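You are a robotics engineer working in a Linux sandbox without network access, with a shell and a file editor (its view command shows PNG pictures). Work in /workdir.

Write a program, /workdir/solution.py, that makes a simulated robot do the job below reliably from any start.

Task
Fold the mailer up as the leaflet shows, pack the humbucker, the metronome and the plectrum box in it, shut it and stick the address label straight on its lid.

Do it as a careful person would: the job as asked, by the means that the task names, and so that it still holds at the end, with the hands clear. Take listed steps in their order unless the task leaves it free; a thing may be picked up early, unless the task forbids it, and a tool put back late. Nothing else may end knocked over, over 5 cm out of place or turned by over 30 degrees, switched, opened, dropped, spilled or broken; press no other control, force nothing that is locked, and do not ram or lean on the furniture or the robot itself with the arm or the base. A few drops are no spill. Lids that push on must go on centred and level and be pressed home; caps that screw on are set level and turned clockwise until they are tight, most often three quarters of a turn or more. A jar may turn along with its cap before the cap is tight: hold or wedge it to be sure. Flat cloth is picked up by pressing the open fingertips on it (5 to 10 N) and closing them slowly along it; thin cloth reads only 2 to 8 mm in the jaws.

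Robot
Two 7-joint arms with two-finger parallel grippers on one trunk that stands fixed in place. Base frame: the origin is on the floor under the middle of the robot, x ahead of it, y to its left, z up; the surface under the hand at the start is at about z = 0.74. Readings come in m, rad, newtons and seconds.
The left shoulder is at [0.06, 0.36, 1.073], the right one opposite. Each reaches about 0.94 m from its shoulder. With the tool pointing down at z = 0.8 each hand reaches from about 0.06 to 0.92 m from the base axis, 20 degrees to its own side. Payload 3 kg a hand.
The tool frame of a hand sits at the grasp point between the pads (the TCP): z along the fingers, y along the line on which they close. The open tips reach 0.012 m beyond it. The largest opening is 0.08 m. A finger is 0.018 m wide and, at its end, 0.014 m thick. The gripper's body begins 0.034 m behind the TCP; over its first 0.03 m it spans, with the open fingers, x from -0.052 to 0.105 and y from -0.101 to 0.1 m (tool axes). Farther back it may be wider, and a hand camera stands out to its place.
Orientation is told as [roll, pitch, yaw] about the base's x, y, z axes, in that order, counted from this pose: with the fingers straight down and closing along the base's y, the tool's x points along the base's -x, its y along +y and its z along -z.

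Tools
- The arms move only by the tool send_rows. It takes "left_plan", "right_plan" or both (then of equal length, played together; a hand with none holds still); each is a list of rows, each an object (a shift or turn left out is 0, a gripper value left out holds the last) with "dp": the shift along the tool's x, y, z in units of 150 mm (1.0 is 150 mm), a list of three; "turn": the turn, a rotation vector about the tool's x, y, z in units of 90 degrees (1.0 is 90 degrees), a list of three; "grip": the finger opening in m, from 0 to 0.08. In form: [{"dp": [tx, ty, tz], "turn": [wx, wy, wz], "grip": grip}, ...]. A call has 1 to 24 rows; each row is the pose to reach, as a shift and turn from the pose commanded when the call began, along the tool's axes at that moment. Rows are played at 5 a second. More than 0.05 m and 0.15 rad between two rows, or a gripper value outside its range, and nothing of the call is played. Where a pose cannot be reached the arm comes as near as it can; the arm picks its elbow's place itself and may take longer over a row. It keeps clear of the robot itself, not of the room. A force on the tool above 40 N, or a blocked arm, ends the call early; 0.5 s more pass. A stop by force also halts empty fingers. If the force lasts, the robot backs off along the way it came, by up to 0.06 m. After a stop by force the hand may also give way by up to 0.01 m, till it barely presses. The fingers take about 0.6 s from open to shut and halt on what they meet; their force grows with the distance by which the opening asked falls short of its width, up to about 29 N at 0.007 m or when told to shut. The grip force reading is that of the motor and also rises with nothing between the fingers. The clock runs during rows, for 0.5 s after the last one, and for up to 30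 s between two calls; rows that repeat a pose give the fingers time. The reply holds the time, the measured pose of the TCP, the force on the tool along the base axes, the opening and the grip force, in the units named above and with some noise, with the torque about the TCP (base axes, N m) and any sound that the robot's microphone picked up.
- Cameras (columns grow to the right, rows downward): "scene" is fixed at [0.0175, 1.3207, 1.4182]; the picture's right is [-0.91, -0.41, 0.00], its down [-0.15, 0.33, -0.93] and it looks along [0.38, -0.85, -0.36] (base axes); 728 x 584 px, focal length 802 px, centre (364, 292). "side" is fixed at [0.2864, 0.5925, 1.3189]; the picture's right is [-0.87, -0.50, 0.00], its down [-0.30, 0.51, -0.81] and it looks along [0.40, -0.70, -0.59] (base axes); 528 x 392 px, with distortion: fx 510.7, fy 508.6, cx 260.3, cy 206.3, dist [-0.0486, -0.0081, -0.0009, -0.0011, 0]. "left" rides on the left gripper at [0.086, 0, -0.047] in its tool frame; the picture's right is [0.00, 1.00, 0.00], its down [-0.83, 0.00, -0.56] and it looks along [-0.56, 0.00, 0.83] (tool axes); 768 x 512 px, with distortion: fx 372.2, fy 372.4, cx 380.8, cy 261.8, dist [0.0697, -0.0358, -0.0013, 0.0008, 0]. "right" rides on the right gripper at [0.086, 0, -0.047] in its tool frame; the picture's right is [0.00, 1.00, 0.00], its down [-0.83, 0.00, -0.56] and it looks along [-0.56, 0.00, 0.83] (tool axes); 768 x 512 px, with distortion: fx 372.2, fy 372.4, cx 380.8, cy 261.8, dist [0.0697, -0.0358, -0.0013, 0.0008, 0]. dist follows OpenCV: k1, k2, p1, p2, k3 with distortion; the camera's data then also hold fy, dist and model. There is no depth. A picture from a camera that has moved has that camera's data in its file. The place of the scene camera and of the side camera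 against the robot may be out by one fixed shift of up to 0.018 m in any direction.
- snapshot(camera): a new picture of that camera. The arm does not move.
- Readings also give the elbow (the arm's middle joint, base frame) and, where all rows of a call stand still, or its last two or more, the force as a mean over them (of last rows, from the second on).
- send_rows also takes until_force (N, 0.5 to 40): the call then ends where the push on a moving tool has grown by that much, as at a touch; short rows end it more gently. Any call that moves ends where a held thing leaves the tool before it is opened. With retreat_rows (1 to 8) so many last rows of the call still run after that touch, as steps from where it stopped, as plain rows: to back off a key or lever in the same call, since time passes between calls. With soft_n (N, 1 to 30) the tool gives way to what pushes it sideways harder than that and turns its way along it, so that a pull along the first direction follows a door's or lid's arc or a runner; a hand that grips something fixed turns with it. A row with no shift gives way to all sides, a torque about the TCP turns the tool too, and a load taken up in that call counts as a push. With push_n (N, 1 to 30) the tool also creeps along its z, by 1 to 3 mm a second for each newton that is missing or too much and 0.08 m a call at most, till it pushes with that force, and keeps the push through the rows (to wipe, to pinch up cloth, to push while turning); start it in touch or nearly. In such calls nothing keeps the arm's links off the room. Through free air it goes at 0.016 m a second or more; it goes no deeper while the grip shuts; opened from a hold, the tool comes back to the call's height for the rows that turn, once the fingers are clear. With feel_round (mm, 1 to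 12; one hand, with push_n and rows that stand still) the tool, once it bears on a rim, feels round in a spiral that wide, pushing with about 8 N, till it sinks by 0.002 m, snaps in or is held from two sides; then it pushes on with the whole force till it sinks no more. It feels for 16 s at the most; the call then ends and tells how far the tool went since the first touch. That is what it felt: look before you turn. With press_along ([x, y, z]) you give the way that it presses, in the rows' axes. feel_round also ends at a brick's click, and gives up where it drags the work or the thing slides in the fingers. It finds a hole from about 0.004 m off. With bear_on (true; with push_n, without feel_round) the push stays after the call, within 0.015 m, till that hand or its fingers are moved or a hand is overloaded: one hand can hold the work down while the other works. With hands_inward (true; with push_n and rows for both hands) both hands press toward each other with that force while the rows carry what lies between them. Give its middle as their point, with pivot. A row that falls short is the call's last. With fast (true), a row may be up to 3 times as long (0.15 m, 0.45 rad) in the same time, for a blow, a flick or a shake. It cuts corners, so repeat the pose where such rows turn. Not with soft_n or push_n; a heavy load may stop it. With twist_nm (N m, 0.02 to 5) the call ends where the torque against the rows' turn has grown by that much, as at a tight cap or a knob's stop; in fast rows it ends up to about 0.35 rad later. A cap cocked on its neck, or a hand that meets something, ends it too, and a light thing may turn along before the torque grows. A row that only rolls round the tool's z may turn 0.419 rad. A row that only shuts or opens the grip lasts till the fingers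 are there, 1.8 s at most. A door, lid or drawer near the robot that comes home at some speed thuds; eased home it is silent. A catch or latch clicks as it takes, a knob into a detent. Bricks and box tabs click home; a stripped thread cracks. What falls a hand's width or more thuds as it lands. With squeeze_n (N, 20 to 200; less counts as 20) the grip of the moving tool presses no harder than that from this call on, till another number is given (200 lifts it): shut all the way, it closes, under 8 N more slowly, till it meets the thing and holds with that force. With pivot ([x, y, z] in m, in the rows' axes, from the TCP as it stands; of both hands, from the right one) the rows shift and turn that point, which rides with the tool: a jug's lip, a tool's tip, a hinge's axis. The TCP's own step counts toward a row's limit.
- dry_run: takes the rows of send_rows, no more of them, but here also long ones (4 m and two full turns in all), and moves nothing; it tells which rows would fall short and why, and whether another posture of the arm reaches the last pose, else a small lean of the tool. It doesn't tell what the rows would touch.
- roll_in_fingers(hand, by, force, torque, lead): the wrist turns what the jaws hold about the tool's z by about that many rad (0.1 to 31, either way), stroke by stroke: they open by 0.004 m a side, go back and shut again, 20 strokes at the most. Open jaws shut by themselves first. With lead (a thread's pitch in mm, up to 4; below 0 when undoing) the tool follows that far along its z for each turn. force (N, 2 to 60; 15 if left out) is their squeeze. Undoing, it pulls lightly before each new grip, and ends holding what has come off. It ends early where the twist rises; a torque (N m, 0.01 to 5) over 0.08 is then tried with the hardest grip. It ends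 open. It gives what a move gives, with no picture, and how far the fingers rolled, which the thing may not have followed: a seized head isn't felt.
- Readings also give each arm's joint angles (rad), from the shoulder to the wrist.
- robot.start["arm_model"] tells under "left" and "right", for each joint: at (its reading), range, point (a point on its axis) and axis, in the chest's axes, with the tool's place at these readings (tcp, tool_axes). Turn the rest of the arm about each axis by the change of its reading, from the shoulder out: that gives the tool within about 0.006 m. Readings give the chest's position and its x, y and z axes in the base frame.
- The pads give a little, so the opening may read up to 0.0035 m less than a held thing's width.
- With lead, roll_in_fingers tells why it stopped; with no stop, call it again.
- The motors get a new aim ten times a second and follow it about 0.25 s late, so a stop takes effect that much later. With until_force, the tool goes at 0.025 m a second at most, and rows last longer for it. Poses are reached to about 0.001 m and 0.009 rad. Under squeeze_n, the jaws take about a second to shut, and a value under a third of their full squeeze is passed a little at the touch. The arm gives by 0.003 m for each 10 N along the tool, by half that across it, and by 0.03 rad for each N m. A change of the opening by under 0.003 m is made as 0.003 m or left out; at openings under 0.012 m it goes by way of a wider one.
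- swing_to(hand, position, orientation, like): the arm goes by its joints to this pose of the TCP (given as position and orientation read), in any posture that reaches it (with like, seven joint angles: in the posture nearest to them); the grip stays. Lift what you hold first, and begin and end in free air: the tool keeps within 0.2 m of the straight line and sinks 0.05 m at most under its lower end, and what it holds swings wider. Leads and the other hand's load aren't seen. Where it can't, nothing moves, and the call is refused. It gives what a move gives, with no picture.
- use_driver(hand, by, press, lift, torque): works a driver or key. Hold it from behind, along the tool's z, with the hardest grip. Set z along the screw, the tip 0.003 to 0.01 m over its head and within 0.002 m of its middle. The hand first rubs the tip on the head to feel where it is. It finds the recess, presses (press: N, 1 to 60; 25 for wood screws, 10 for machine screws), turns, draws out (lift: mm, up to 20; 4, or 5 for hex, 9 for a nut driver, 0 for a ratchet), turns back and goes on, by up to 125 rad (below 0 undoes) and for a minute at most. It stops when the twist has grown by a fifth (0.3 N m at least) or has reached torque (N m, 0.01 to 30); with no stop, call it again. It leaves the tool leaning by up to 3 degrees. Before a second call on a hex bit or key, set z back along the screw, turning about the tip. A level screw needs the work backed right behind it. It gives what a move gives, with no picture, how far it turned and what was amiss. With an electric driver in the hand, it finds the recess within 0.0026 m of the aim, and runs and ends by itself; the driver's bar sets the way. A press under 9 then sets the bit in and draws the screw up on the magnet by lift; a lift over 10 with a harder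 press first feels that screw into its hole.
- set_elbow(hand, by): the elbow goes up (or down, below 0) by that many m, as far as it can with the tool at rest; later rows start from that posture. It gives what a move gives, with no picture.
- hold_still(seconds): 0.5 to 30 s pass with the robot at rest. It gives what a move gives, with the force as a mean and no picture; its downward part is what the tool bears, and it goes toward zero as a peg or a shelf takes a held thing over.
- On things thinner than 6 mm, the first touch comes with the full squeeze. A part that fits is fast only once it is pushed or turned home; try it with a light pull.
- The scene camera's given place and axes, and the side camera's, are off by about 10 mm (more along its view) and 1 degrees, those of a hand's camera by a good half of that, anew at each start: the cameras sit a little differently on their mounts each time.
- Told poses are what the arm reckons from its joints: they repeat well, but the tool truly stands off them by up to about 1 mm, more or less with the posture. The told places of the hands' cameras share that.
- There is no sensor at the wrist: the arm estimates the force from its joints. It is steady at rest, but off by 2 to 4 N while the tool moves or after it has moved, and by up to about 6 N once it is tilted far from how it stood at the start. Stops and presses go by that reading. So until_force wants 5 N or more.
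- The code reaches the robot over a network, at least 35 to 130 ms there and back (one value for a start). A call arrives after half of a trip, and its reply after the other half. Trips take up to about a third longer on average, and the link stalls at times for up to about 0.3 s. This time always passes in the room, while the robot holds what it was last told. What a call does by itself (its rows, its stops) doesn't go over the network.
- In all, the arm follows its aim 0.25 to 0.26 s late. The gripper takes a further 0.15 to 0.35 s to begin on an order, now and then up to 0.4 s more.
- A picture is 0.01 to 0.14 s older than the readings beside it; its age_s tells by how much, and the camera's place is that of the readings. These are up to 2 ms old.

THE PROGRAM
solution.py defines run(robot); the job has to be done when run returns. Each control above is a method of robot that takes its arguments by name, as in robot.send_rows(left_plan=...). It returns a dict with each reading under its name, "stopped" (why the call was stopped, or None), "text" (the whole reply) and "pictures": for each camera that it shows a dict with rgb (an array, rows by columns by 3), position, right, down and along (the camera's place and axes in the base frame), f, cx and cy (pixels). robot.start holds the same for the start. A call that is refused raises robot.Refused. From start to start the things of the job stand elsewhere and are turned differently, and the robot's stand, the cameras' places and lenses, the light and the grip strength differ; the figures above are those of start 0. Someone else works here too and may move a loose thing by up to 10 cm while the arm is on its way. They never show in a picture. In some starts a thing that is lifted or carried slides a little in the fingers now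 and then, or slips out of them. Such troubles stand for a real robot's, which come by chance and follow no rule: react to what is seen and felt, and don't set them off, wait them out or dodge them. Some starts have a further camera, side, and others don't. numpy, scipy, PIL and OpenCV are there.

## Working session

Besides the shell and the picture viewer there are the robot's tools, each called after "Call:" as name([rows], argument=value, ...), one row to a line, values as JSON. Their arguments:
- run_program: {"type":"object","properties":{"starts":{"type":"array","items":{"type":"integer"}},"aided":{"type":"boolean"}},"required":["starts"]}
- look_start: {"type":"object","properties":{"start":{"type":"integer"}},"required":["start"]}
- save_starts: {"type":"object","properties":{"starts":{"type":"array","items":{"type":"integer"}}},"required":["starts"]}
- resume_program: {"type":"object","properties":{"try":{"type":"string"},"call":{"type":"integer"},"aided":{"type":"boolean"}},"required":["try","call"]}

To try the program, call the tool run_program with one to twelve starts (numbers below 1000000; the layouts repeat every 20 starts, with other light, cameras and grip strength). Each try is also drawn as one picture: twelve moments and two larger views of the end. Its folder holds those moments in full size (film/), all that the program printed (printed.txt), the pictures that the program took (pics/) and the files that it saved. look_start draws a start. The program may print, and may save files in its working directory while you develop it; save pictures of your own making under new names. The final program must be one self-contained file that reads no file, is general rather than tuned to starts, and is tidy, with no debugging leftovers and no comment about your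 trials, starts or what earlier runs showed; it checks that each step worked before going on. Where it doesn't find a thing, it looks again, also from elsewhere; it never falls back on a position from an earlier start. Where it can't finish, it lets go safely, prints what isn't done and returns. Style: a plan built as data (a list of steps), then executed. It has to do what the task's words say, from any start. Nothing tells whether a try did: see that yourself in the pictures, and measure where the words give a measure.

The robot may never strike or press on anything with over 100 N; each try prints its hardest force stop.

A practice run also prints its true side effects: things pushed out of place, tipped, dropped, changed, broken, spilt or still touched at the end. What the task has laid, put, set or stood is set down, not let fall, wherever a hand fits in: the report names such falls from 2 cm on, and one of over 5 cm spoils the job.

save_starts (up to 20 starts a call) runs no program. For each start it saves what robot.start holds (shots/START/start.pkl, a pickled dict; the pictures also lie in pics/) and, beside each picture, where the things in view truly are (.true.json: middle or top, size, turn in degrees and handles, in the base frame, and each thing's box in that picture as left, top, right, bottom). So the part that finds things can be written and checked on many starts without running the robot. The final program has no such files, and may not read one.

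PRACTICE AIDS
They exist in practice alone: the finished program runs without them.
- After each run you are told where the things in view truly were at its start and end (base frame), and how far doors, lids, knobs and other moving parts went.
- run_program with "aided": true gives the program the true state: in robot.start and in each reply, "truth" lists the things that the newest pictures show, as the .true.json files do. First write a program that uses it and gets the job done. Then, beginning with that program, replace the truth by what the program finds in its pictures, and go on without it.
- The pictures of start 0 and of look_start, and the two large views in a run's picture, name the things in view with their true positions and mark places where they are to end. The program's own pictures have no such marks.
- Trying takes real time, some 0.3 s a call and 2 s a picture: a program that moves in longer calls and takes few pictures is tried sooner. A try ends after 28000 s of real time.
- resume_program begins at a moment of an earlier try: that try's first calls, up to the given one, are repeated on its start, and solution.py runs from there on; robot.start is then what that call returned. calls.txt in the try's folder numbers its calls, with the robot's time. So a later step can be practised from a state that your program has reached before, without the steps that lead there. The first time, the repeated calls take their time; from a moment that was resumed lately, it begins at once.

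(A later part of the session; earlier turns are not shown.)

```bash
cd /workdir; ls; ls dev sim runs; wc -l dev/*.py sim/*.py; cat dev/base.py
```

```text
dev
dump.py
last.sh
pics
runs
shots
sim
solution.py
start0
v
dev:
base.py
camutil.py
e1.py
e10.py
e11.py
e12.py
e13.py
e14.py
e15.py
e16.py
e17.py
e18.py
e19.py
e2.py
e20.py
e21.py
e3.py
e4.py
e5.py
e6.py
e7.py
e8.py
e9.py
geomfit.py
mont.py
r1.py
steps.py

runs:
002_start1
003_start1
004_start1
005_start1
006_start1
007_start1
008_start1
009_start1
010_start1
011_start1
012_start8
013_start1
014_start1
015_start1
016_start1
017_start1
018_start1
019_start1
020_start1
021_start1
022_start1
023_start1
024_start1
025_start1
026_start1
027_start1
028_start1
029_start1
030_start1
031_start1
032_start1
033_start1
034_start1
035_start1

sim:
kin.py
kp.py
lsim.py
t0.py
t1.py
t2.py
t3.py
t4.py
t5.py
t6.py
t7.py
t8.py
  171 dev/base.py
   20 dev/camutil.py
   23 dev/e1.py
   40 dev/e10.py
   35 dev/e11.py
   41 dev/e12.py
   11 dev/e13.py
    6 dev/e14.py
    6 dev/e15.py
   18 dev/e16.py
    9 dev/e17.py
   10 dev/e18.py
   12 dev/e19.py
   32 dev/e2.py
   11 dev/e20.py
    9 dev/e21.py
   44 dev/e3.py
   54 dev/e4.py
   21 dev/e5.py
   53 dev/e6.py
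   23 dev/e7.py
   29 dev/e8.py
   28 dev/e9.py
   15 dev/geomfit.py
   15 dev/mont.py
   14 dev/r1.py
  113 dev/steps.py
   48 sim/kin.py
   19 sim/kp.py
  243 sim/lsim.py
   13 sim/t0.py
   28 sim/t1.py
   26 sim/t2.py
    9 sim/t3.py
    6 sim/t4.py
    9 sim/t5.py
    8 sim/t6.py
    9 sim/t7.py
    6 sim/t8.py
 1287 total
import math, os, pickle, time
import numpy as np, cv2
from scipy.spatial.transform import Rotation as Rot, Slerp

DOWN = np.diag([-1.0, 1.0, -1.0])
d2r = math.radians
def rx(a): return Rot.from_rotvec([d2r(a),0,0]).as_matrix()
def ry(a): return Rot.from_rotvec([0,d2r(a),0]).as_matrix()
def rz(a): return Rot.from_rotvec([0,0,d2r(a)]).as_matrix()
def rpy2R(o): return Rot.from_euler('xyz', o).as_matrix() @ DOWN
def R2rpy(R): return Rot.from_matrix(R @ DOWN).as_euler('xyz')
def rotvec(R): return Rot.from_matrix(R).as_rotvec()
def V(*a): return np.array(a,float)
np.set_printoptions(precision=4,suppress=True,linewidth=200)
HANDS=('left','right')

def split(R,h):
    """lean vector and heading of the tool, the heading within the wrist's range"""
    z=-R[:,2]; ax=V(-z[1],z[0],0); n=np.linalg.norm(ax); t=ax/n*math.atan2(n,z[2]) if n>1e-9 else ax
    Y=Rot.from_rotvec(-t).as_matrix()@R@DOWN; k=1 if h=='right' else -1
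    return np.append(t,k*((k*math.atan2(Y[1,0],Y[0,0])+2.2)%(2*math.pi)-2.2))
def join(x): return Rot.from_rotvec(x[:3]).as_matrix()@rz(math.degrees(x[3]))@DOWN
class Bot:
    def __init__(s,robot):
        s.robot=robot; s.r=robot.start; s.cmd={}; s.T={}
        s.note(robot.start)
        for h in HANDS: s.sync(h)
    def note(s,r):
        if 'left_position' in r: s.r=r
        s.fresh=set()
        for t in r.get('truth',[]) or []:
            s.T[t['name']]=t; s.fresh.add(t['name'])
        return r
    def pose(s,h): return np.array(s.r[h+'_position']), rpy2R(s.r[h+'_orientation'])
    def force(s,h): return np.array(s.r[h+'_ft_force'])
    def sync(s,h): s.cmd[h]=s.pose(h)
    def swing(s,h,p,R,g=None,fam=None):
        k=1 if h=='right' else -1; az=math.atan2(k*p[1]+0.36,p[0]-0.06)
        q7=float(az-k*split(R,h)[3]); fam=fam or ('B' if R[0,2]>0.25 else 'N')
        kw={'like':{'B':[az-0.6,0.4,0.6,2.6,-1.9,0.55,q7+1.9],'N':[az+0.3,0.4,-0.3,2.3,0.0,0.8,q7],'C':[az+.9,.5,-.7,2.4,1.7,.4,q7-1.7]}[fam]}
        s.note(s.robot.swing_to(hand=h,position=[float(x) for x in p],orientation=[float(x) for x in R2rpy(R)],**kw))
        s.wait(0.5); s.sync(h); s.to(h,p,R,g); s.where(h)
    def fine(s,h,p,R=None,**kw):
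        s.to(h,p,R,**kw); p,R=s.cmd[h]; s.sync(h); return s.to(h,p,R)
    def move(s,step=0.03,astep=0.12,grip=None,**kw):
        """left=[(p,R[,grip])...], right=[...]"""
        paths={h:kw.pop(h) for h in HANDS if h in kw}
        n=max(len(p) for p in paths.values())
        rows={h:[] for h in paths}
        cur={h:s.cmd[h] for h in paths}
        for i in range(n):
            tg={h:paths[h][min(i,len(paths[h])-1)] for h in paths}
            k=1
            for h in paths:
                k=max(k,math.ceil(np.linalg.norm(tg[h][0]-cur[h][0])/step-1e-6),math.ceil(max(np.linalg.norm(split(tg[h][1],h)-split(cur[h][1],h)),np.linalg.norm(rotvec(cur[h][1].T@tg[h][1])))/astep-1e-6))
            for h in paths:
                w0=split(cur[h][1],h); w=split(tg[h][1],h)-w0
                for j in range(1,k+1):
                    rows[h].append((cur[h][0]+(tg[h][0]-cur[h][0])*j/k,join(w0+w*j/k),tg[h][2] if len(tg[h])>2 else None))
                cur[h]=tg[h][:2]
        N=len(next(iter(rows.values())))
        for a in range(0,N,24):
            plans={}
            for h in rows:
                p0,R0=s.cmd[h]; pl=[]
                for p,R,g in rows[h][a:a+24]:
                    d={'dp':[float(x) for x in R0.T@(p-p0)/0.15],'turn':[float(x) for x in rotvec(R0.T@R)/(math.pi/2)]}
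                    if g is not None: d['grip']=float(g)
                    pl.append(d)
                plans[h+'_plan']=pl
            r=s.note(s.robot.send_rows(**plans,**kw))
            extra=[l for l in r['text'].split('\n') if l and not l.startswith(('left_','right_','chest','time','left joints allow','right joints allow','truth','stops so far')) and 'as much as was asked' not in l]
            if extra: print('   >>',extra)
            for h in rows: s.cmd[h]=rows[h][a:a+24][-1][:2]
            if 'out of reach' in r['text'] and getattr(s,'lenient',0): [s.where(h) for h in HANDS]
            elif 'out of reach' in r['text'] or (r['stopped'] and 'until_force' not in kw and 'twist_nm' not in kw):
                for h in HANDS: s.where(h)
                s.snap('scene'); s.show('abort'); pad(); raise SystemExit
            if r['stopped'] or 'push_n' in kw or 'soft_n' in kw:
                for h in rows: s.sync(h)
                if r['stopped']: return r
        return r
    def to(s,h,p=None,R=None,g=None,**kw):
        p=s.cmd[h][0] if p is None else np.array(p,float); R=s.cmd[h][1] if R is None else R
        return s.move(**{h:[(p,R) if g is None else (p,R,g)]},**kw)
    def by(s,h,d,**kw): return s.to(h,s.cmd[h][0]+np.array(d),**kw)
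    def lift(s,h,dz=0.03):
        s.by(h,[0,0,dz]); s.wait(0.5); s.sync(h)
    def grip(s,h,g,**kw): return s.to(h,g=g,**kw)
    def snap(s,c):
        r=s.note(s.robot.snapshot(camera=c)); return r['pictures'][c]
    def wait(s,t): return s.note(s.robot.hold_still(seconds=t))
    def show(s,tag=''):
        a=' '.join(f"{''.join(w[0] for w in n.split()[1:]).upper()}={t['now']:.0f}" for n,t in sorted(s.T.items()) if 'now' in t and n in s.fresh and abs(t['now'])>=1.5)
        m=s.T.get('mailer',{})
        print(f"[{s.r['time']:.1f}] {tag}: {a} | {m.get('centre')} {m.get('yaw')} t{m.get('tilt')} | FL {s.r['left_ft_force']} FR {s.r['right_ft_force']}")
    def where(s,h):
        print('   ',h,s.r[h+'_position'],np.round(np.degrees(s.r[h+'_orientation']),1),'cmd err',np.round((s.pose(h)[0]-s.cmd[h][0])*1000,1),'w',s.r[h+'_gripper_width'],'q',s.r[h+'_joint angles'])

def truth_frame(b):
    """mailer frame from the truth list"""
    m=b.T['mailer']; O=np.array(m['centre']); yaw=m['yaw']
    best=[]
    for n,(u,v) in {'mailer left inner wall':(-158,0),'mailer right inner wall':(158,0),'mailer left wall top':(-151.1,0),'mailer right wall top':(151.1,0),'mailer left outer wall':(-98.3,0),'mailer right outer wall':(98.3,0)}.items():
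        if n in b.fresh and 'pivot' in b.T[n]:
            d=np.array(b.T[n]['pivot'])-O
            if np.hypot(*d[:2])>0.08:
                a=math.degrees(math.atan2(d[1],d[0]))+(180 if u<0 else 0)
                best.append((a-yaw+180)%360-180)
    if best: yaw+=float(np.clip(np.mean(best),-0.5,0.5))
    O[2]=0.74
    return O,rz(yaw)
def pad():
    if 'lsim' not in globals(): print('\n'*2+' '*3000)

class Frame:
    """mailer frame, mm"""
    def __init__(s,O,M): s.O=np.array(O,float); s.M=M
    def W(s,u,v,z): return s.O+s.M@V(u,v,z)/1000
    def loc(s,p): return s.M.T@(np.array(p)-s.O)*1000
    def R(s,cam,lean=0,to=0):
        """camera side towards angle cam (deg from +u), hand's top leaning by lean towards angle to"""
        ax=rz(to+90)@V(1,0,0)
        return s.M@Rot.from_rotvec(ax*d2r(lean)).as_matrix()@rz(cam+180)@DOWN
    def at(s,pt,R,off=(0,0,12)):
        """tcp pose that puts the tool point off (mm) at pt"""
        return (s.W(*pt)-R@V(*off)/1000,R)
def press(b,h,F,pt,R,g,n=25):
    b.to(h,*F.at((pt[0],pt[1],90),R),g=g)
    b.fine(h,*F.at((pt[0],pt[1],pt[2]+6),R))
    b.to(h,*F.at((pt[0],pt[1],pt[2]-6),R),until_force=6,step=0.001)
    b.to(h,push_n=n,bear_on=True); b.wait(1)
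def ang(b,*names):
    return ' '.join(f"{n}={b.T['mailer '+n]['now']:.0f}" for n in names if 'mailer '+n in b.fresh)
def rep(b,F,h,off,tag):
    p,Rm=b.pose(h); print('    pt',F.loc(p+Rm@V(*off)/1000).round(1),'w',b.r[h+'_gripper_width'],end=' '); b.show(tag)
def ysign(F,R,d):
    """sign of tool y that points along d (mailer frame)"""
    return float(np.sign((F.M.T@R)[:,1]@V(*d)))
def touch(b,h,F,pt,R,off,g=None):
    b.to(h,*F.at((pt[0],pt[1],70),R,off),g=g)
    b.fine(h,*F.at((pt[0],pt[1],6),R,off))
    b.to(h,*F.at((pt[0],pt[1],-5),R,off),until_force=6,step=0.001)
    p,Rm=b.pose(h); z=F.loc(p+Rm@V(*off)/1000)[2]; print('   touch z',round(z,2),b.force(h))
    b.fine(h,*F.at((pt[0],pt[1],z+3),R,off))
    return z
def hold(b,h,F,pt,R,g,deep=7,off=(0,0,12)):
    """position-controlled press; pt z is the surface under the tool point"""
    b.to(h,*F.at((pt[0],pt[1],pt[2]+70),R,off),g=g)
    b.to(h,*F.at((pt[0],pt[1],pt[2]+4),R,off))
    b.to(h,*F.at((pt[0],pt[1],pt[2]-deep),R,off),step=0.002)
def sweep(theta,L,lean,d,half=1.4):
    """fingertip corner (outward, up) that holds a flap of length L at angle theta"""
    a,l=d2r(theta),d2r(lean); p=V(math.cos(a),math.sin(a)); n=V(math.sin(a),-math.cos(a))
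    q=L*p+half*n+d*V(-math.sin(l),-math.cos(l)) if theta<90-lean else (L-d)*p+half*n
    return q[0],q[1]+1.4
def angles(b,tag,cams=('scene',)):
    for c in cams: b.snap(c)
    b.show(tag)
def dry(b,**paths):
    plans={}
    for h,pl in paths.items():
        p0,R0=b.cmd[h]
        plans[h+'_plan']=[{'dp':[float(x) for x in R0.T@(p-p0)/0.15],'turn':[float(x) for x in rotvec(R0.T@R)/(math.pi/2)]} for p,R in pl]
    try: r=b.robot.dry_run(**plans)
    except b.robot.Refused as e: return 'REFUSED '+str(e)
    return r['text']
def run(robot):
    try: run_(robot)
    except SystemExit: pass
    pad()
```

```bash
cd /workdir; cat dev/steps.py; cat dev/e21.py; cat last.sh
```

```text
def cs(a): return V(math.cos(d2r(a)),math.sin(d2r(a)))
def blend(table,x):
    t=np.array(table,float); return [np.interp(x,t[:,0],c) for c in t[:,1:].T]
class Side:
    """box frame as seen from one of its ends: u counts towards that end"""
    def __init__(s,F,sign): s.F=F; s.s=sign; s.hand='right' if sign>0 else 'left'; s.other='left' if sign>0 else 'right'
    def R(s,cam,lean=0,to=0): return s.F.R(cam,lean,to) if s.s>0 else s.F.R(180-cam,lean,180-to)
    def at(s,pt,cam,lean=0,to=0,y=0,x=0,g=None,back=0):
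        p=s.F.at((s.s*pt[0],pt[1],pt[2]),s.R(cam,lean,to),(x,s.s*y,12+back))
        return p if g is None else p+(g/1000,)
def swivel(pose,c,w):
    Q=Rot.from_rotvec(w).as_matrix(); return (c+Q@(pose[0]-c),Q@pose[1])+tuple(pose[2:])
def pinch_pose(S,wall=90,g=None,back=0,h=31,down=0):
    p=S.at((-63,-51.5,1.4+h-down),180,22,180,g=g,back=back)
    return swivel(p,S.F.W(0,-51.5,1.4),S.F.M[:,0]*d2r(90-wall))
def front_ear(b,S,top=148,dwell=3):
    def at(a,off=0,z=27):
        d=cs(a); n=V(d[1],-d[0]); c=V(95,-51.5)+31*d+n*(1.4+off+7*abs(n[0])+9*abs(n[1]))
        return S.at((*c,z),-90,y=47,g=80)
    b.move(**{S.hand:[at(0,8,90),at(0,8)]+[at(a) for a in np.linspace(0,top,10)]})
    b.wait(dwell); b.show('front ear top')
    b.move(**{S.hand:[at(a) for a in np.linspace(top,75,4)[1:]]+[at(75,6,90)]}); b.show('front ear')
BACK_EAR=[(0,0,36,0,80,40,26,14),(30,-15,36,6,80,38,26,12),(55,-45,30,19,60,37,28,10),(75,-75,24,22,25,36,29,8),(100,-90,24,20,10,36,29,8),(150,-90,24,21,10,36,29,10)]
def back_ear(b,S,wall=80,top=145,dwell=6,draw=None):
    up=V(0,*cs(wall)); inn=V(0,*cs(wall+90))
    def at(a,d=(0,0,0),back=0):
        cam,lu,lv,g,r,h,off=blend(BACK_EAR,a); c,s=cs(a)
        return S.at(V(95,51.5,1.4)+(V(c,0,0)+inn*s)*r+up*h+(V(s,0,0)-inn*c)*off+d,cam,math.hypot(lu,lv),math.degrees(math.atan2(-lv,lu)),y=g/2+7,g=g,back=back)
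    b.swing(S.hand,*at(0,(35,0,90))); b.move(**{S.hand:[at(0,(35,10,0)),at(0,(0,10,0))]}); draw and draw('be0')
    for a0,a1 in((0,45),(45,100),(100,top)):
        b.move(**{S.hand:[at(a) for a in np.linspace(a0,a1,4)[1:]]}); draw and draw(f'be{a1}'); b.show(f'back ear {a1}'); b.where(S.hand)
    b.wait(dwell); b.show('back ear top')
    b.move(**{S.hand:[at(100),at(85),at(85,(15,0,0)),at(85,(15,0,0),70)]}); b.show('back ear')
    b.swing(S.hand,*S.at((200,-20,130),-90,10,0,g=0))
ROLL=[(0,212,9,25,0),(1,190,26,25,0),(2,164,48,20,0),(3,136,64,10,0),(4,112,74,0,0),(5,92,82,0,15),(6,70,79,0,40),(7,56,66,0,56),(8,52,50,0,56),(9,60,32,0,40),(10,73,22,0,22),(11,82,20,0,12)]
def roll_pose(S,k,v=-20):
    u,z,lean,g=blend(ROLL,k); return S.at((u,v,z),-90,lean,0,y=g/2+7,g=g)
def roll(b,S,draw=None,far=212,tip=6):
    F=S.F; held=pinch_pose(S); pivot=F.W(-S.s*far,0,0)
    tipped=swivel(pinch_pose(S,85),pivot,-S.s*F.M[:,1]*d2r(tip))
    start=roll_pose(S,0); away=(start[0]+F.M@V(S.s*0.022,0,0),)+start[1:]
    b.move(**{S.other:[tipped],S.hand:[(away[0]+V(0,0,0.08),)+away[1:]]}); b.show('tipped')
    b.move(**{S.hand:[away]}); draw and draw('under')
    b.move(**{S.other:[tipped,tipped,tipped,held,pinch_pose(S,down=5)],S.hand:[roll_pose(S,k) for k in(0,.5,1,1.3,1.3)]},step=0.008); b.show('lifted')
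    for k1 in range(2,12):
        b.move(**{S.hand:[roll_pose(S,k1)]},step=0.01); b.show(f'fold {k1}'); draw and draw(f'f{k1}')
def seat(b,S):
    p,R,_=roll_pose(S,11); p=S.F.W(S.s*94.8,-20,21)
    b.move(**{S.hand:[(p,R,0.011)]},step=0.003); b.show('seated'); b.where(S.hand)
    b.move(**{S.hand:[(p,R,0.03)]}); b.show('open')
    b.by(S.hand,[0,0,0.08]); b.show('side done')

def bear(b,hand,at,force=28,high=70,drag=(0,0,0)):
    """at(z) is the pose that is z above touch"""
    low=at(-5); low=(low[0]+V(*drag)/1000,)+low[1:]
    b.move(**{hand:[at(high),at(4)]}); b.move(**{hand:[at(0),low]},step=0.003)
    b.move(**{hand:[low]*3},push_n=force,bear_on=True,press_along=[float(x) for x in low[1].T@V(0,0,-1)]); b.cmd[hand]=low[:2]
def unbear(b,hand,at,high=70):
    b.move(**{hand:[at(20)]}); b.wait(0.5); b.sync(hand); b.move(**{hand:[at(high)]})
def base_hold(S): return lambda z: S.at((-52,-4,2.8+z),-90,22,90,x=-9,g=78)
def flap_hold(S): return lambda z: S.at((-183,0,2.8+z),180,10,180,x=9,g=68)
def wall_pose(S,a,lean=28,d=14,extra=0):
    o,z=sweep(a,53,lean,d); p=S.at((30,-51.5-o-extra,z),90,lean,-90,x=9,y=-47,g=80); return p
def wall_hover(S): return S.at((35,-118,40),90,28,-90,x=9,y=-47,g=80)
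def wall_side(S): return S.at((85,-100,90),90,28,-90,x=9,y=-47,g=80)
def wall_turn(S):
    p,R,g=S.at((160,-90,130),90,28,-90,x=9,y=-47,g=80); p[0]=max(p[0],0.38); return p,R,g
def station(S,cam=0):
    p,R=S.at((190,0,150),cam); p[0]=max(p[0],0.40); return p,R,0.08
def lid_at(S,pt): return S.at(pt,-80,55,10,y=-40,g=80)
def lid_pose(S,a,u=64,r=170): return lid_at(S,(u,*(V(51.5,1.4)+r*cs(a)+13*cs(a-90))))
def lever_pose(S,z): return S.at((-50,-96,2.8+z),-90,x=-9,g=30)
def raise_back(b,S,top=64,edge=75,draw=None):
    b.move(**{S.other:[lever_pose(S,60),lever_pose(S,4)],S.hand:[lid_at(S,(140,140,170)),lid_at(S,(108,218,130))]})
    b.move(**{S.other:[lever_pose(S,-(96-edge)*math.tan(d2r(15))-1.5)]},step=0.002); angles(b,'lever'); print(b.T.get('mailer tuck flap',{}).get('centre'))
    b.move(**{S.hand:[lid_at(S,(108,218,34)),lid_at(S,(62,218,34)),lid_pose(S,17)]}); draw and draw('under')
    b.move(**{S.other:[lever_pose(S,0),lever_pose(S,3),lever_pose(S,50)]}); b.show('propped')
    bear(b,S.other,base_hold(S),drag=(-2,0,0),high=55); b.show('held'); b.where(S.other)
    b.move(**{S.hand:[lid_pose(S,a) for a in np.linspace(19,top+8,7)[1:]]}); angles(b,'bw top'); draw and draw('bw')
    b.move(**{S.hand:[lid_pose(S,a) for a in(50,35,22)]+[lid_pose(S,22,104),lid_at(S,(150,180,170)),station(S)]}); b.show('bw')
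def crease_front(b,S,dwell=10,draw=None):
    b.swing(S.hand,*wall_turn(S)); b.move(**{S.hand:[wall_side(S),wall_hover(S),wall_pose(S,-4,extra=14)]})
    b.move(**{S.hand:[wall_pose(S,a) for a in np.linspace(-4,143,16)]}); b.wait(dwell); b.show('fw top'); b.where(S.hand); b.where(S.other); draw and draw('fw2')
    b.move(**{S.hand:[wall_pose(S,a) for a in np.linspace(143,68,5)[1:]]+[wall_pose(S,68,extra=25),wall_hover(S),wall_side(S),wall_turn(S)]}); b.show('fw')
    b.swing(S.hand,*station(S))
def crease_back(b,S,dwell=25,draw=None):
    b.move(**{S.hand:[lid_at(S,(130,180,170)),lid_pose(S,20,104),lid_pose(S,20),lid_pose(S,29)]})
    unbear(b,S.other,base_hold(S)); b.show('let go')
    bear(b,S.other,flap_hold(S)); b.show('held')
    b.move(**{S.hand:[lid_pose(S,a) for a in np.linspace(29,152,15)[1:]]}); b.wait(dwell); angles(b,'bw top'); draw and draw('bw2')
    b.move(**{S.hand:[lid_pose(S,a) for a in np.linspace(152,78,9)[1:]]+[lid_pose(S,78,104),station(S)]}); angles(b,'bw')
    unbear(b,S.other,flap_hold(S),90); angles(b,'free')

def cage_poses(x,y,yaw,z,gap=1.5):
    G=Frame(V(x,y,0.74),rz(yaw)); R=G.R(-90)
    return dict(left=G.at((-156.2-gap,61.8+gap,z),R)+(0,),right=G.at((156.2+gap,-61.8-gap,z),R)+(0,))
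def cage(b,P,Q):
    def go(*poses,**kw): b.move(left=[p['left'] for p in poses],right=[p['right'] for p in poses],**kw)
    go(cage_poses(*P,60,6)); go(cage_poses(*P,5,6)); go(cage_poses(*P,0.7,6),cage_poses(*P,0.7),step=0.003)
    go(*[cage_poses(*(np.array(P)*(1-t)+np.array(Q)*t),0.7) for t in np.linspace(0,1,6)[1:]],step=0.008)
    go(cage_poses(*Q,0.7,5),cage_poses(*Q,70,5)); angles(b,'caged')
def pinch(b,S,wall=80):
    b.swing(S.other,*pinch_pose(S,wall,g=30,back=90),fam='C')
    b.move(**{S.other:[pinch_pose(S,wall,g=30,back=40),pinch_pose(S,wall,g=30,back=2)]})
    b.grip(S.other,0); b.show('pinched'); b.where(S.other)
    b.move(**{S.other:[pinch_pose(S,90),pinch_pose(S,90,down=5)]}); b.show('upright'); b.where(S.other)
def grasp_R(h,yaw):
    """tool down, closing across a thing whose long side points along yaw"""
    k=1 if h=='right' else -1; return rz(k*((k*yaw+60)%180-60))@DOWN
def shift_item(b,h,name,x,y,yaw):
    t=b.T[name]; p=V(*t['centre'][:2],0.757); R=grasp_R(h,t['yaw']); q=V(x,y,0.757); Q=grasp_R(h,yaw); up=V(0,0,0.03)
    b.move(**{h:[(V(*b.cmd[h][0][:2],0.97),b.cmd[h][1]),(V(*p[:2],0.97),R,0.07),(p+2*up,R),(p,R)]},step=0.045); b.grip(h,0); b.where(h)
    b.move(**{h:[(p+up,R),(q+up,Q),(q+V(0,0,.001),Q)]}); b.grip(h,0.06); b.move(**{h:[(V(x,y,0.97),Q)]},step=0.045)
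def run_(robot):
    b=Bot(robot); b.lenient=1
    F=Frame(V(0.535,0.020,0.74),rz(-89)); S=Side(F,-1); S.hand='left'
    def dump():
        for n,t in b.T.items():
            if n in b.fresh and ('left' in n or 'wall' in n) and 'right' not in n: print('   ',n,t.get('now'),F.loc(t['centre']).round(0),F.loc(t['pivot']).round(0),t['axis'])
    for c in('right','left','scene'): b.snap(c); dump()
    b.grip('right',0.03); b.show('let go'); b.by('right',[0,-0.03,0.12])
    b.swing('right',*S.at((-90,0,70),180,-0,180,g=80)); b.snap('right'); dump(); b.show('look')
d=$(ls -d runs/* | sort -V | tail -1); echo $d; grep -v '^ *$' $d/printed.txt | cut -c1-${1:-220}
```

```bash
cd /workdir; grep -v '^ *$' runs/033_start1/printed.txt | cut -c1-230 | tail -60; tail -30 runs/033_start1/calls.txt | cut -c1-150; tail -22 runs/033_start1/solution.py; cat runs/034_start1/printed.txt | cut -c1-230 | grep -v '^ *$'; tail -14 runs/034_start1/solution.py
```

```text
    left [0.6356, 0.2176, 0.7569] [-0.1  0.1 25.9] cmd err [ 0.6 -0.4 -0.1] w 0.0395 q [-0.012, 0.686, 0.237, 2.005, -0.319, 0.485, 0.909]
    left [0.5867, 0.3329, 0.7566] [  0.1   0.  -54.9] cmd err [ 0.7 -0.1 -0.4] w 0.0378 q [-0.339, 0.59, 0.33, 2.236, -0.501, 0.386, -0.552]
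    left [0.5313, 0.2094, 0.9021] [  0.1   0.  -89.1] cmd err [0.6 0.4 0.1] w 0.0798 q [0.789, 0.134, -0.473, 2.414, 0.106, 0.607, -1.321]
[144.8] parked:  | [0.533, 0.021, 0.742] -89.0 t0 | FL [0.1, 1.9, 1.6] FR [0.1, 2.1, -0.6]
    right [0.4619, -0.0837, 0.865] [-11.1 -21.6  94.7] cmd err [-0.6 -0.2 -0.1] w 0.0298 q [1.424, 0.251, -0.738, 2.496, 1.403, 0.344, -2.206]
[152.1] pinched: BW=81 FW=80 L=8 | [0.534, 0.021, 0.742] -89.0 t0 | FL [-0.6, 2.3, 1.9] FR [-0.3, -0.5, 1.5]
    right [0.476, -0.0504, 0.784] [-11.1 -21.6  94.7] cmd err [-0.1 -0.1 -0.7] w 0.0029 q [1.335, 0.574, -0.609, 2.299, 1.744, 0.44, -2.409]
[153.2] upright: BW=80 FW=90 L=8 | [0.534, 0.021, 0.742] -89.0 t0 | FL [-0.6, 2.6, 1.9] FR [-3.7, -1.5, 15.2]
    right [0.4841, -0.0498, 0.7846] [  0.  -21.9  90.6] cmd err [ 0.4 -0.4  6.1] w 0.0027 q [1.274, 0.585, -0.63, 2.258, 1.44, 0.609, -2.128]
[153.2] pinch: BW=80 FW=90 L=8 | [0.534, 0.021, 0.742] -89.0 t0 | FL [-0.6, 2.6, 1.9] FR [-3.7, -1.5, 15.2]
[163.8] front ear top: FW=90 LFE=154 | [0.536, 0.02, 0.742] -90.0 t0 | FL [1.1, 3.3, -0.1] FR [-2.6, -0.7, 14.5]
[165.5] front ear: FW=90 LFE=87 | [0.536, 0.021, 0.742] -90.0 t0 | FL [0.1, 1.3, 2.0] FR [-2.4, -1.3, 14.2]
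[165.5] fe: FW=90 LFE=87 | [0.536, 0.021, 0.742] -90.0 t0 | FL [0.1, 1.3, 2.0] FR [-2.4, -1.3, 14.2]
    left [0.6476, 0.1975, 0.8648] [  0.3 -35.8 -89.2] cmd err [-0.1 -0.6  0.5] w 0.0798 q [-0.162, 0.504, 0.344, 2.028, 0.768, 0.682, -2.04]
[174.8] back ear 45: FW=92 LBE=41 LFE=87 | [0.535, 0.021, 0.743] -89.0 t2 | FL [0.0, 2.0, -0.4] FR [-2.4, -1.2, 14.8]
    left [0.6015, 0.1769, 0.7766] [ -6.7 -34.5 -53.9] cmd err [ 0.4  0.1 -0.6] w 0.0672 q [-0.211, 0.656, 0.553, 2.15, 1.332, 0.171, -2.093]
[177.9] back ear 100: FW=90 LBE=104 LFE=87 | [0.535, 0.021, 0.742] -89.0 t0 | FL [3.1, 2.5, 2.3] FR [-2.5, -0.8, 14.0]
    left [0.5497, 0.1315, 0.7817] [-24.8 -19.7   5.3] cmd err [ 0.5 -0.2 -0.1] w 0.0101 q [-0.031, 0.644, 0.51, 2.039, 2.473, -0.049, -2.15]
[179.2] back ear 145: BW=76 FW=90 LBE=144 LFE=87 | [0.535, 0.021, 0.742] -89.0 t0 | FL [0.9, 1.1, 1.7] FR [-1.8, -1.1, 13.7]
    left [0.5579, 0.1063, 0.78] [-25.2 -20.4   5.4] cmd err [ 0.4 -0.  -0.4] w 0.0103 q [0.068, 0.665, 0.454, 1.981, 2.492, -0.049, -2.124]
[185.7] back ear top: BW=76 FW=90 LBE=143 LFE=87 | [0.535, 0.021, 0.742] -89.0 t0 | FL [1.1, 1.4, 1.6] FR [-2.4, -0.8, 14.0]
[188.5] back ear: FW=90 LBE=84 LFE=87 | [0.535, 0.021, 0.742] -89.0 t0 | FL [-1.0, 2.1, 0.7] FR [-1.7, -0.8, 13.3]
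    left [0.5096, 0.2215, 0.8821] [-9.9 -0.3  1.2] cmd err [-0.9  0.8  0.3] w 0.0 q [0.173, 0.103, 0.11, 2.525, 0.335, 0.48, 0.007]
[195.0] be: BW=74 FW=90 | [0.535, 0.021, 0.742] -89.0 t0 | FL [1.4, -0.5, -1.0] FR [-2.1, -0.7, 13.4]
[196.4] tipped: BW=74 FW=90 ROW=3 RWT=2 | [0.534, 0.017, 0.75] -89.0 t4 | FL [-0.3, 1.8, 2.8] FR [0.8, -1.4, 0.5]
[197.5] under: BW=74 FW=90 ROW=3 RWT=2 | [0.534, 0.017, 0.75] -89.0 t4 | FL [-1.0, 0.8, 3.0] FR [-0.6, -0.6, 1.1]
[199.9] lifted: FW=90 LBE=84 LFE=87 LIW=17 LOW=8 LWT=22 | [0.535, 0.018, 0.741] -89.0 t0 | FL [-0.1, 5.1, -0.3] FR [-2.4, -5.7, 14.7]
[201.6] up: FW=90 LBE=84 LFE=87 LIW=16 LOW=62 LWT=38 | [0.535, 0.019, 0.742] -89.0 t0 | FL [2.0, 3.0, 3.5] FR [-2.1, -4.6, 14.7]
[201.6] up: FW=90 LBE=84 LFE=87 LIW=16 LOW=62 LWT=38 | [0.535, 0.019, 0.742] -89.0 t0 | FL [2.0, 3.0, 3.5] FR [-2.1, -4.6, 14.7]
[203.4] fold 60: FW=90 LBE=85 LFE=88 LIW=16 LOW=77 LWT=61 | [0.535, 0.019, 0.741] -89.0 t0 | FL [-0.4, 1.2, 2.3] FR [-2.4, -4.6, 13.2]
[203.4] f60: FW=90 LBE=85 LFE=88 LIW=16 LOW=77 LWT=61 | [0.535, 0.019, 0.741] -89.0 t0 | FL [-0.4, 1.2, 2.3] FR [-2.4, -4.6, 13.2]
[205.1] fold 100: FW=90 LBE=98 LFE=89 LIW=26 LOW=89 LWT=72 | [0.535, 0.019, 0.741] -89.0 t0 | FL [-0.4, 1.4, 3.7] FR [-1.4, -4.0, 12.4]
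[205.1] f100: FW=90 LBE=98 LFE=89 LIW=26 LOW=89 LWT=72 | [0.535, 0.019, 0.741] -89.0 t0 | FL [-0.4, 1.4, 3.7] FR [-1.4, -4.0, 12.4]
[206.5] fold 140: FW=90 LBE=89 LFE=89 LIW=78 LOW=88 LWT=61 | [0.535, 0.019, 0.741] -89.0 t0 | FL [0.7, -1.6, 2.7] FR [-1.7, -4.2, 12.3]
[206.5] f140: FW=90 LBE=89 LFE=89 LIW=78 LOW=88 LWT=61 | [0.535, 0.019, 0.741] -89.0 t0 | FL [0.7, -1.6, 2.7] FR [-1.7, -4.2, 12.3]
[207.9] fold 165: FW=90 LBE=91 LFE=90 LIW=105 LOW=90 LWT=54 | [0.535, 0.019, 0.741] -89.0 t0 | FL [-4.2, 1.3, 16.7] FR [-0.8, -3.4, 11.7]
[207.9] f165: FW=90 LBE=91 LFE=90 LIW=105 LOW=90 LWT=54 | [0.535, 0.019, 0.741] -89.0 t0 | FL [-4.2, 1.3, 16.7] FR [-0.8, -3.4, 11.7]
[209.8] fold 180: FW=90 LBE=90 LFE=90 LIW=122 LOW=90 LWT=54 | [0.535, 0.019, 0.741] -89.0 t0 | FL [-1.6, -1.0, 13.8] FR [-1.1, -2.9, 11.8]
[209.8] f180: FW=90 LBE=90 LFE=90 LIW=122 LOW=90 LWT=54 | [0.535, 0.019, 0.741] -89.0 t0 | FL [-1.6, -1.0, 13.8] FR [-1.1, -2.9, 11.8]
[211.2] open: FW=90 LBE=89 LFE=90 LIW=116 LOW=90 LWT=43 | [0.535, 0.02, 0.741] -89.0 t0 | FL [0.7, -1.6, 3.2] FR [-1.1, -2.0, 12.4]
[212.3] side done: FW=90 LBE=84 LFE=87 LIW=64 LOW=50 LWT=37 | [0.535, 0.02, 0.742] -89.0 t0 | FL [1.5, -0.9, 0.3] FR [-0.3, -2.5, 12.2]
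[212.3] end: FW=90 LBE=84 LFE=87 LIW=64 LOW=50 LWT=37 | [0.535, 0.02, 0.742] -89.0 t0 | FL [1.5, -0.9, 0.3] FR [-0.3, -2.5, 12.2]
real 196.76731181144714
86 177.9 s send_rows
87 179.2 s send_rows
88 185.7 s hold_still
89 188.5 s send_rows
90 191.9 s swing_to
91 193.0 s hold_still
92 195.0 s send_rows
93 195.0 s snapshot
94 195.1 s snapshot
95 196.4 s send_rows
96 197.5 s send_rows
97 197.5 s snapshot
98 199.9 s send_rows
99 201.6 s send_rows
100 201.7 s snapshot
101 203.4 s send_rows
102 203.4 s snapshot
103 205.1 s send_rows
104 205.1 s snapshot
105 206.5 s send_rows
106 206.5 s snapshot
107 207.9 s send_rows
108 207.9 s snapshot
109 209.8 s send_rows
110 209.8 s snapshot
111 211.2 s send_rows
112 212.3 s send_rows
113 212.3 s snapshot
114 212.4 s snapshot
115 212.5 s snapshot
    b.move(**{S.other:[pinch_pose(S,wall,g=30,back=40),pinch_pose(S,wall,g=30,back=2)]})
    b.grip(S.other,0); b.show('pinched'); b.where(S.other)
    b.move(**{S.other:[pinch_pose(S,90),pinch_pose(S,90,down=5)]}); b.show('upright'); b.where(S.other)
def grasp_R(h,yaw):
    """tool down, closing across a thing whose long side points along yaw"""
    k=1 if h=='right' else -1; return rz(k*((k*yaw+60)%180-60))@DOWN
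def shift_item(b,h,name,x,y,yaw):
    t=b.T[name]; p=V(*t['centre'][:2],0.757); R=grasp_R(h,t['yaw']); q=V(x,y,0.757); Q=grasp_R(h,yaw); up=V(0,0,0.03)
    b.move(**{h:[(V(*b.cmd[h][0][:2],0.97),b.cmd[h][1]),(V(*p[:2],0.97),R,0.07),(p+2*up,R),(p,R)]},step=0.045); b.grip(h,0); b.where(h)
    b.move(**{h:[(p+up,R),(q+up,Q),(q+V(0,0,.001),Q)]}); b.grip(h,0.06); b.move(**{h:[(V(x,y,0.97),Q)]},step=0.045)
def run_(robot):
    b=Bot(robot); t0=time.time(); b.lenient=1
    b.T['humbucker']={'centre':[0.586,0.333],'yaw':125}; b.T['metronome']={'centre':[0.635,0.218],'yaw':26}
    shift_item(b,'left','metronome',0.75,0.17,0); shift_item(b,'left','humbucker',0.75,0.25,0)
    F=Frame(V(0.534,0.019,0.74),rz(-89)); S=Side(F,-1)
    b.swing('left',*station(S)); angles(b,'parked')
    pinch(b,S); angles(b,'pinch',('scene','left'))
    front_ear(b,S); angles(b,'fe',('left',))
    back_ear(b,S,wall=80); angles(b,'be',('left','scene'))
    roll(b,S,draw=lambda t: angles(b,t,('scene',)))
    angles(b,'end',('right','left','scene'))
    print('real',time.time()-t0)
    left [0.5136, 0.1133, 0.773] [-0.2 -0.3  1.1] cmd err [0. 0. 0.] w 0.0109 q [0.473, 0.489, 0.021, 2.313, -0.024, 0.337, 0.534]
[-94.6591 -19.751   33.    ]
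[-94.85 -20.    28.2 ]
[211.1] eased: FW=90 LBE=90 LFE=90 LIW=122 LOW=90 LWT=49 | [0.535, 0.02, 0.741] -89.0 t0 | FL [0.3, -0.9, 12.8] FR [-0.7, -0.7, 11.9]
    left [0.5135, 0.1128, 0.768] [ 0.  -0.4  1.3] cmd err [ 0.2 -0.7 -0.2] w 0.0145 q [0.483, 0.503, 0.012, 2.307, -0.03, 0.328, 0.545]
[211.8] down 2: FW=90 LBE=90 LFE=90 LIW=122 LOW=90 LWT=48 | [0.535, 0.02, 0.741] -89.0 t0 | FL [1.9, -1.8, 11.7] FR [0.4, -0.1, 10.3]
[-93.8627 -19.9649  25.9   ] None
[213.0] down 4: FW=90 LBE=90 LFE=90 LIW=122 LOW=90 LWT=47 | [0.535, 0.02, 0.741] -89.0 t0 | FL [-0.9, -3.5, 16.6] FR [0.2, -0.5, 11.1]
[-93.2558 -19.5754  25.7   ] None
[213.8] down 6: FW=90 LBE=90 LFE=90 LIW=122 LOW=90 LWT=47 | [0.535, 0.02, 0.741] -89.0 t0 | FL [-0.3, -2.3, 21.3] FR [0.2, 0.2, 10.9]
[-93.3558 -19.5737  25.6   ] None
[214.5] down 8: FW=89 LBE=90 LFE=90 LIW=122 LOW=90 LWT=48 | [0.535, 0.02, 0.741] -89.0 t0 | FL [-1.4, -1.3, 25.5] FR [0.1, -0.3, 11.4]
[-93.4541 -19.472   25.5   ] None
[215.2] down 10: FW=89 LBE=90 LFE=90 LIW=121 LOW=90 LWT=49 | [0.535, 0.02, 0.741] -89.0 t0 | FL [-2.3, -0.6, 28.0] FR [0.4, -0.4, 11.0]
[-93.5541 -19.4702  25.4   ] None
[216.7] shut: FW=89 LBE=90 LFE=90 LIW=123 LOW=90 LWT=53 | [0.535, 0.02, 0.741] -89.0 t0 | FL [-4.1, 5.1, 30.3] FR [0.7, 0.0, 10.3]
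    left [0.5139, 0.1145, 0.7653] [ 0.8 -0.5  1. ] cmd err [0.6 1.  7.1] w 0.0107 q [0.497, 0.51, -0.003, 2.302, -0.044, 0.33, 0.553]
[219.1] open: FW=90 LBE=89 LFE=90 LIW=113 LOW=90 LWT=52 | [0.535, 0.02, 0.741] -89.0 t0 | FL [1.5, 0.2, 1.4] FR [-0.7, -0.6, 11.9]
[220.4] end: FW=90 LBE=84 LFE=87 LIW=72 LOW=52 LWT=37 | [0.535, 0.021, 0.742] -89.0 t0 | FL [0.0, 0.9, 0.2] FR [-0.4, -0.6, 12.2]
    t=b.T[name]; p=V(*t['centre'][:2],0.757); R=grasp_R(h,t['yaw']); q=V(x,y,0.757); Q=grasp_R(h,yaw); up=V(0,0,0.03)
    b.move(**{h:[(V(*b.cmd[h][0][:2],0.97),b.cmd[h][1]),(V(*p[:2],0.97),R,0.07),(p+2*up,R),(p,R)]},step=0.045); b.grip(h,0); b.where(h)
    b.move(**{h:[(p+up,R),(q+up,Q),(q+V(0,0,.001),Q)]}); b.grip(h,0.06); b.move(**{h:[(V(x,y,0.97),Q)]},step=0.045)
def run_(robot):
    b=Bot(robot); b.lenient=1
    F=Frame(V(0.535,0.019,0.74),rz(-89)); S=Side(F,-1)
    b.where('left'); print(F.loc(b.pose('left')[0]))
    p,R,_=roll_pose(S,90,180); print(F.loc(p))
    b.move(left=[(p,R,0.013)]); b.show('eased'); b.where('left')
    for d in(2,4,6,8,10):
        r=b.move(left=[(p-V(0,0,d/1000),R)]); b.show(f'down {d}'); print(F.loc(b.pose('left')[0]),r.get('sound'))
        if b.force('left')[2]>28: break
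    b.grip('left',0); b.show('shut'); b.where('left')
    b.grip('left',0.03); b.show('open'); b.by('left',[0,0,0.09]); angles(b,'end',('left','scene'))
```

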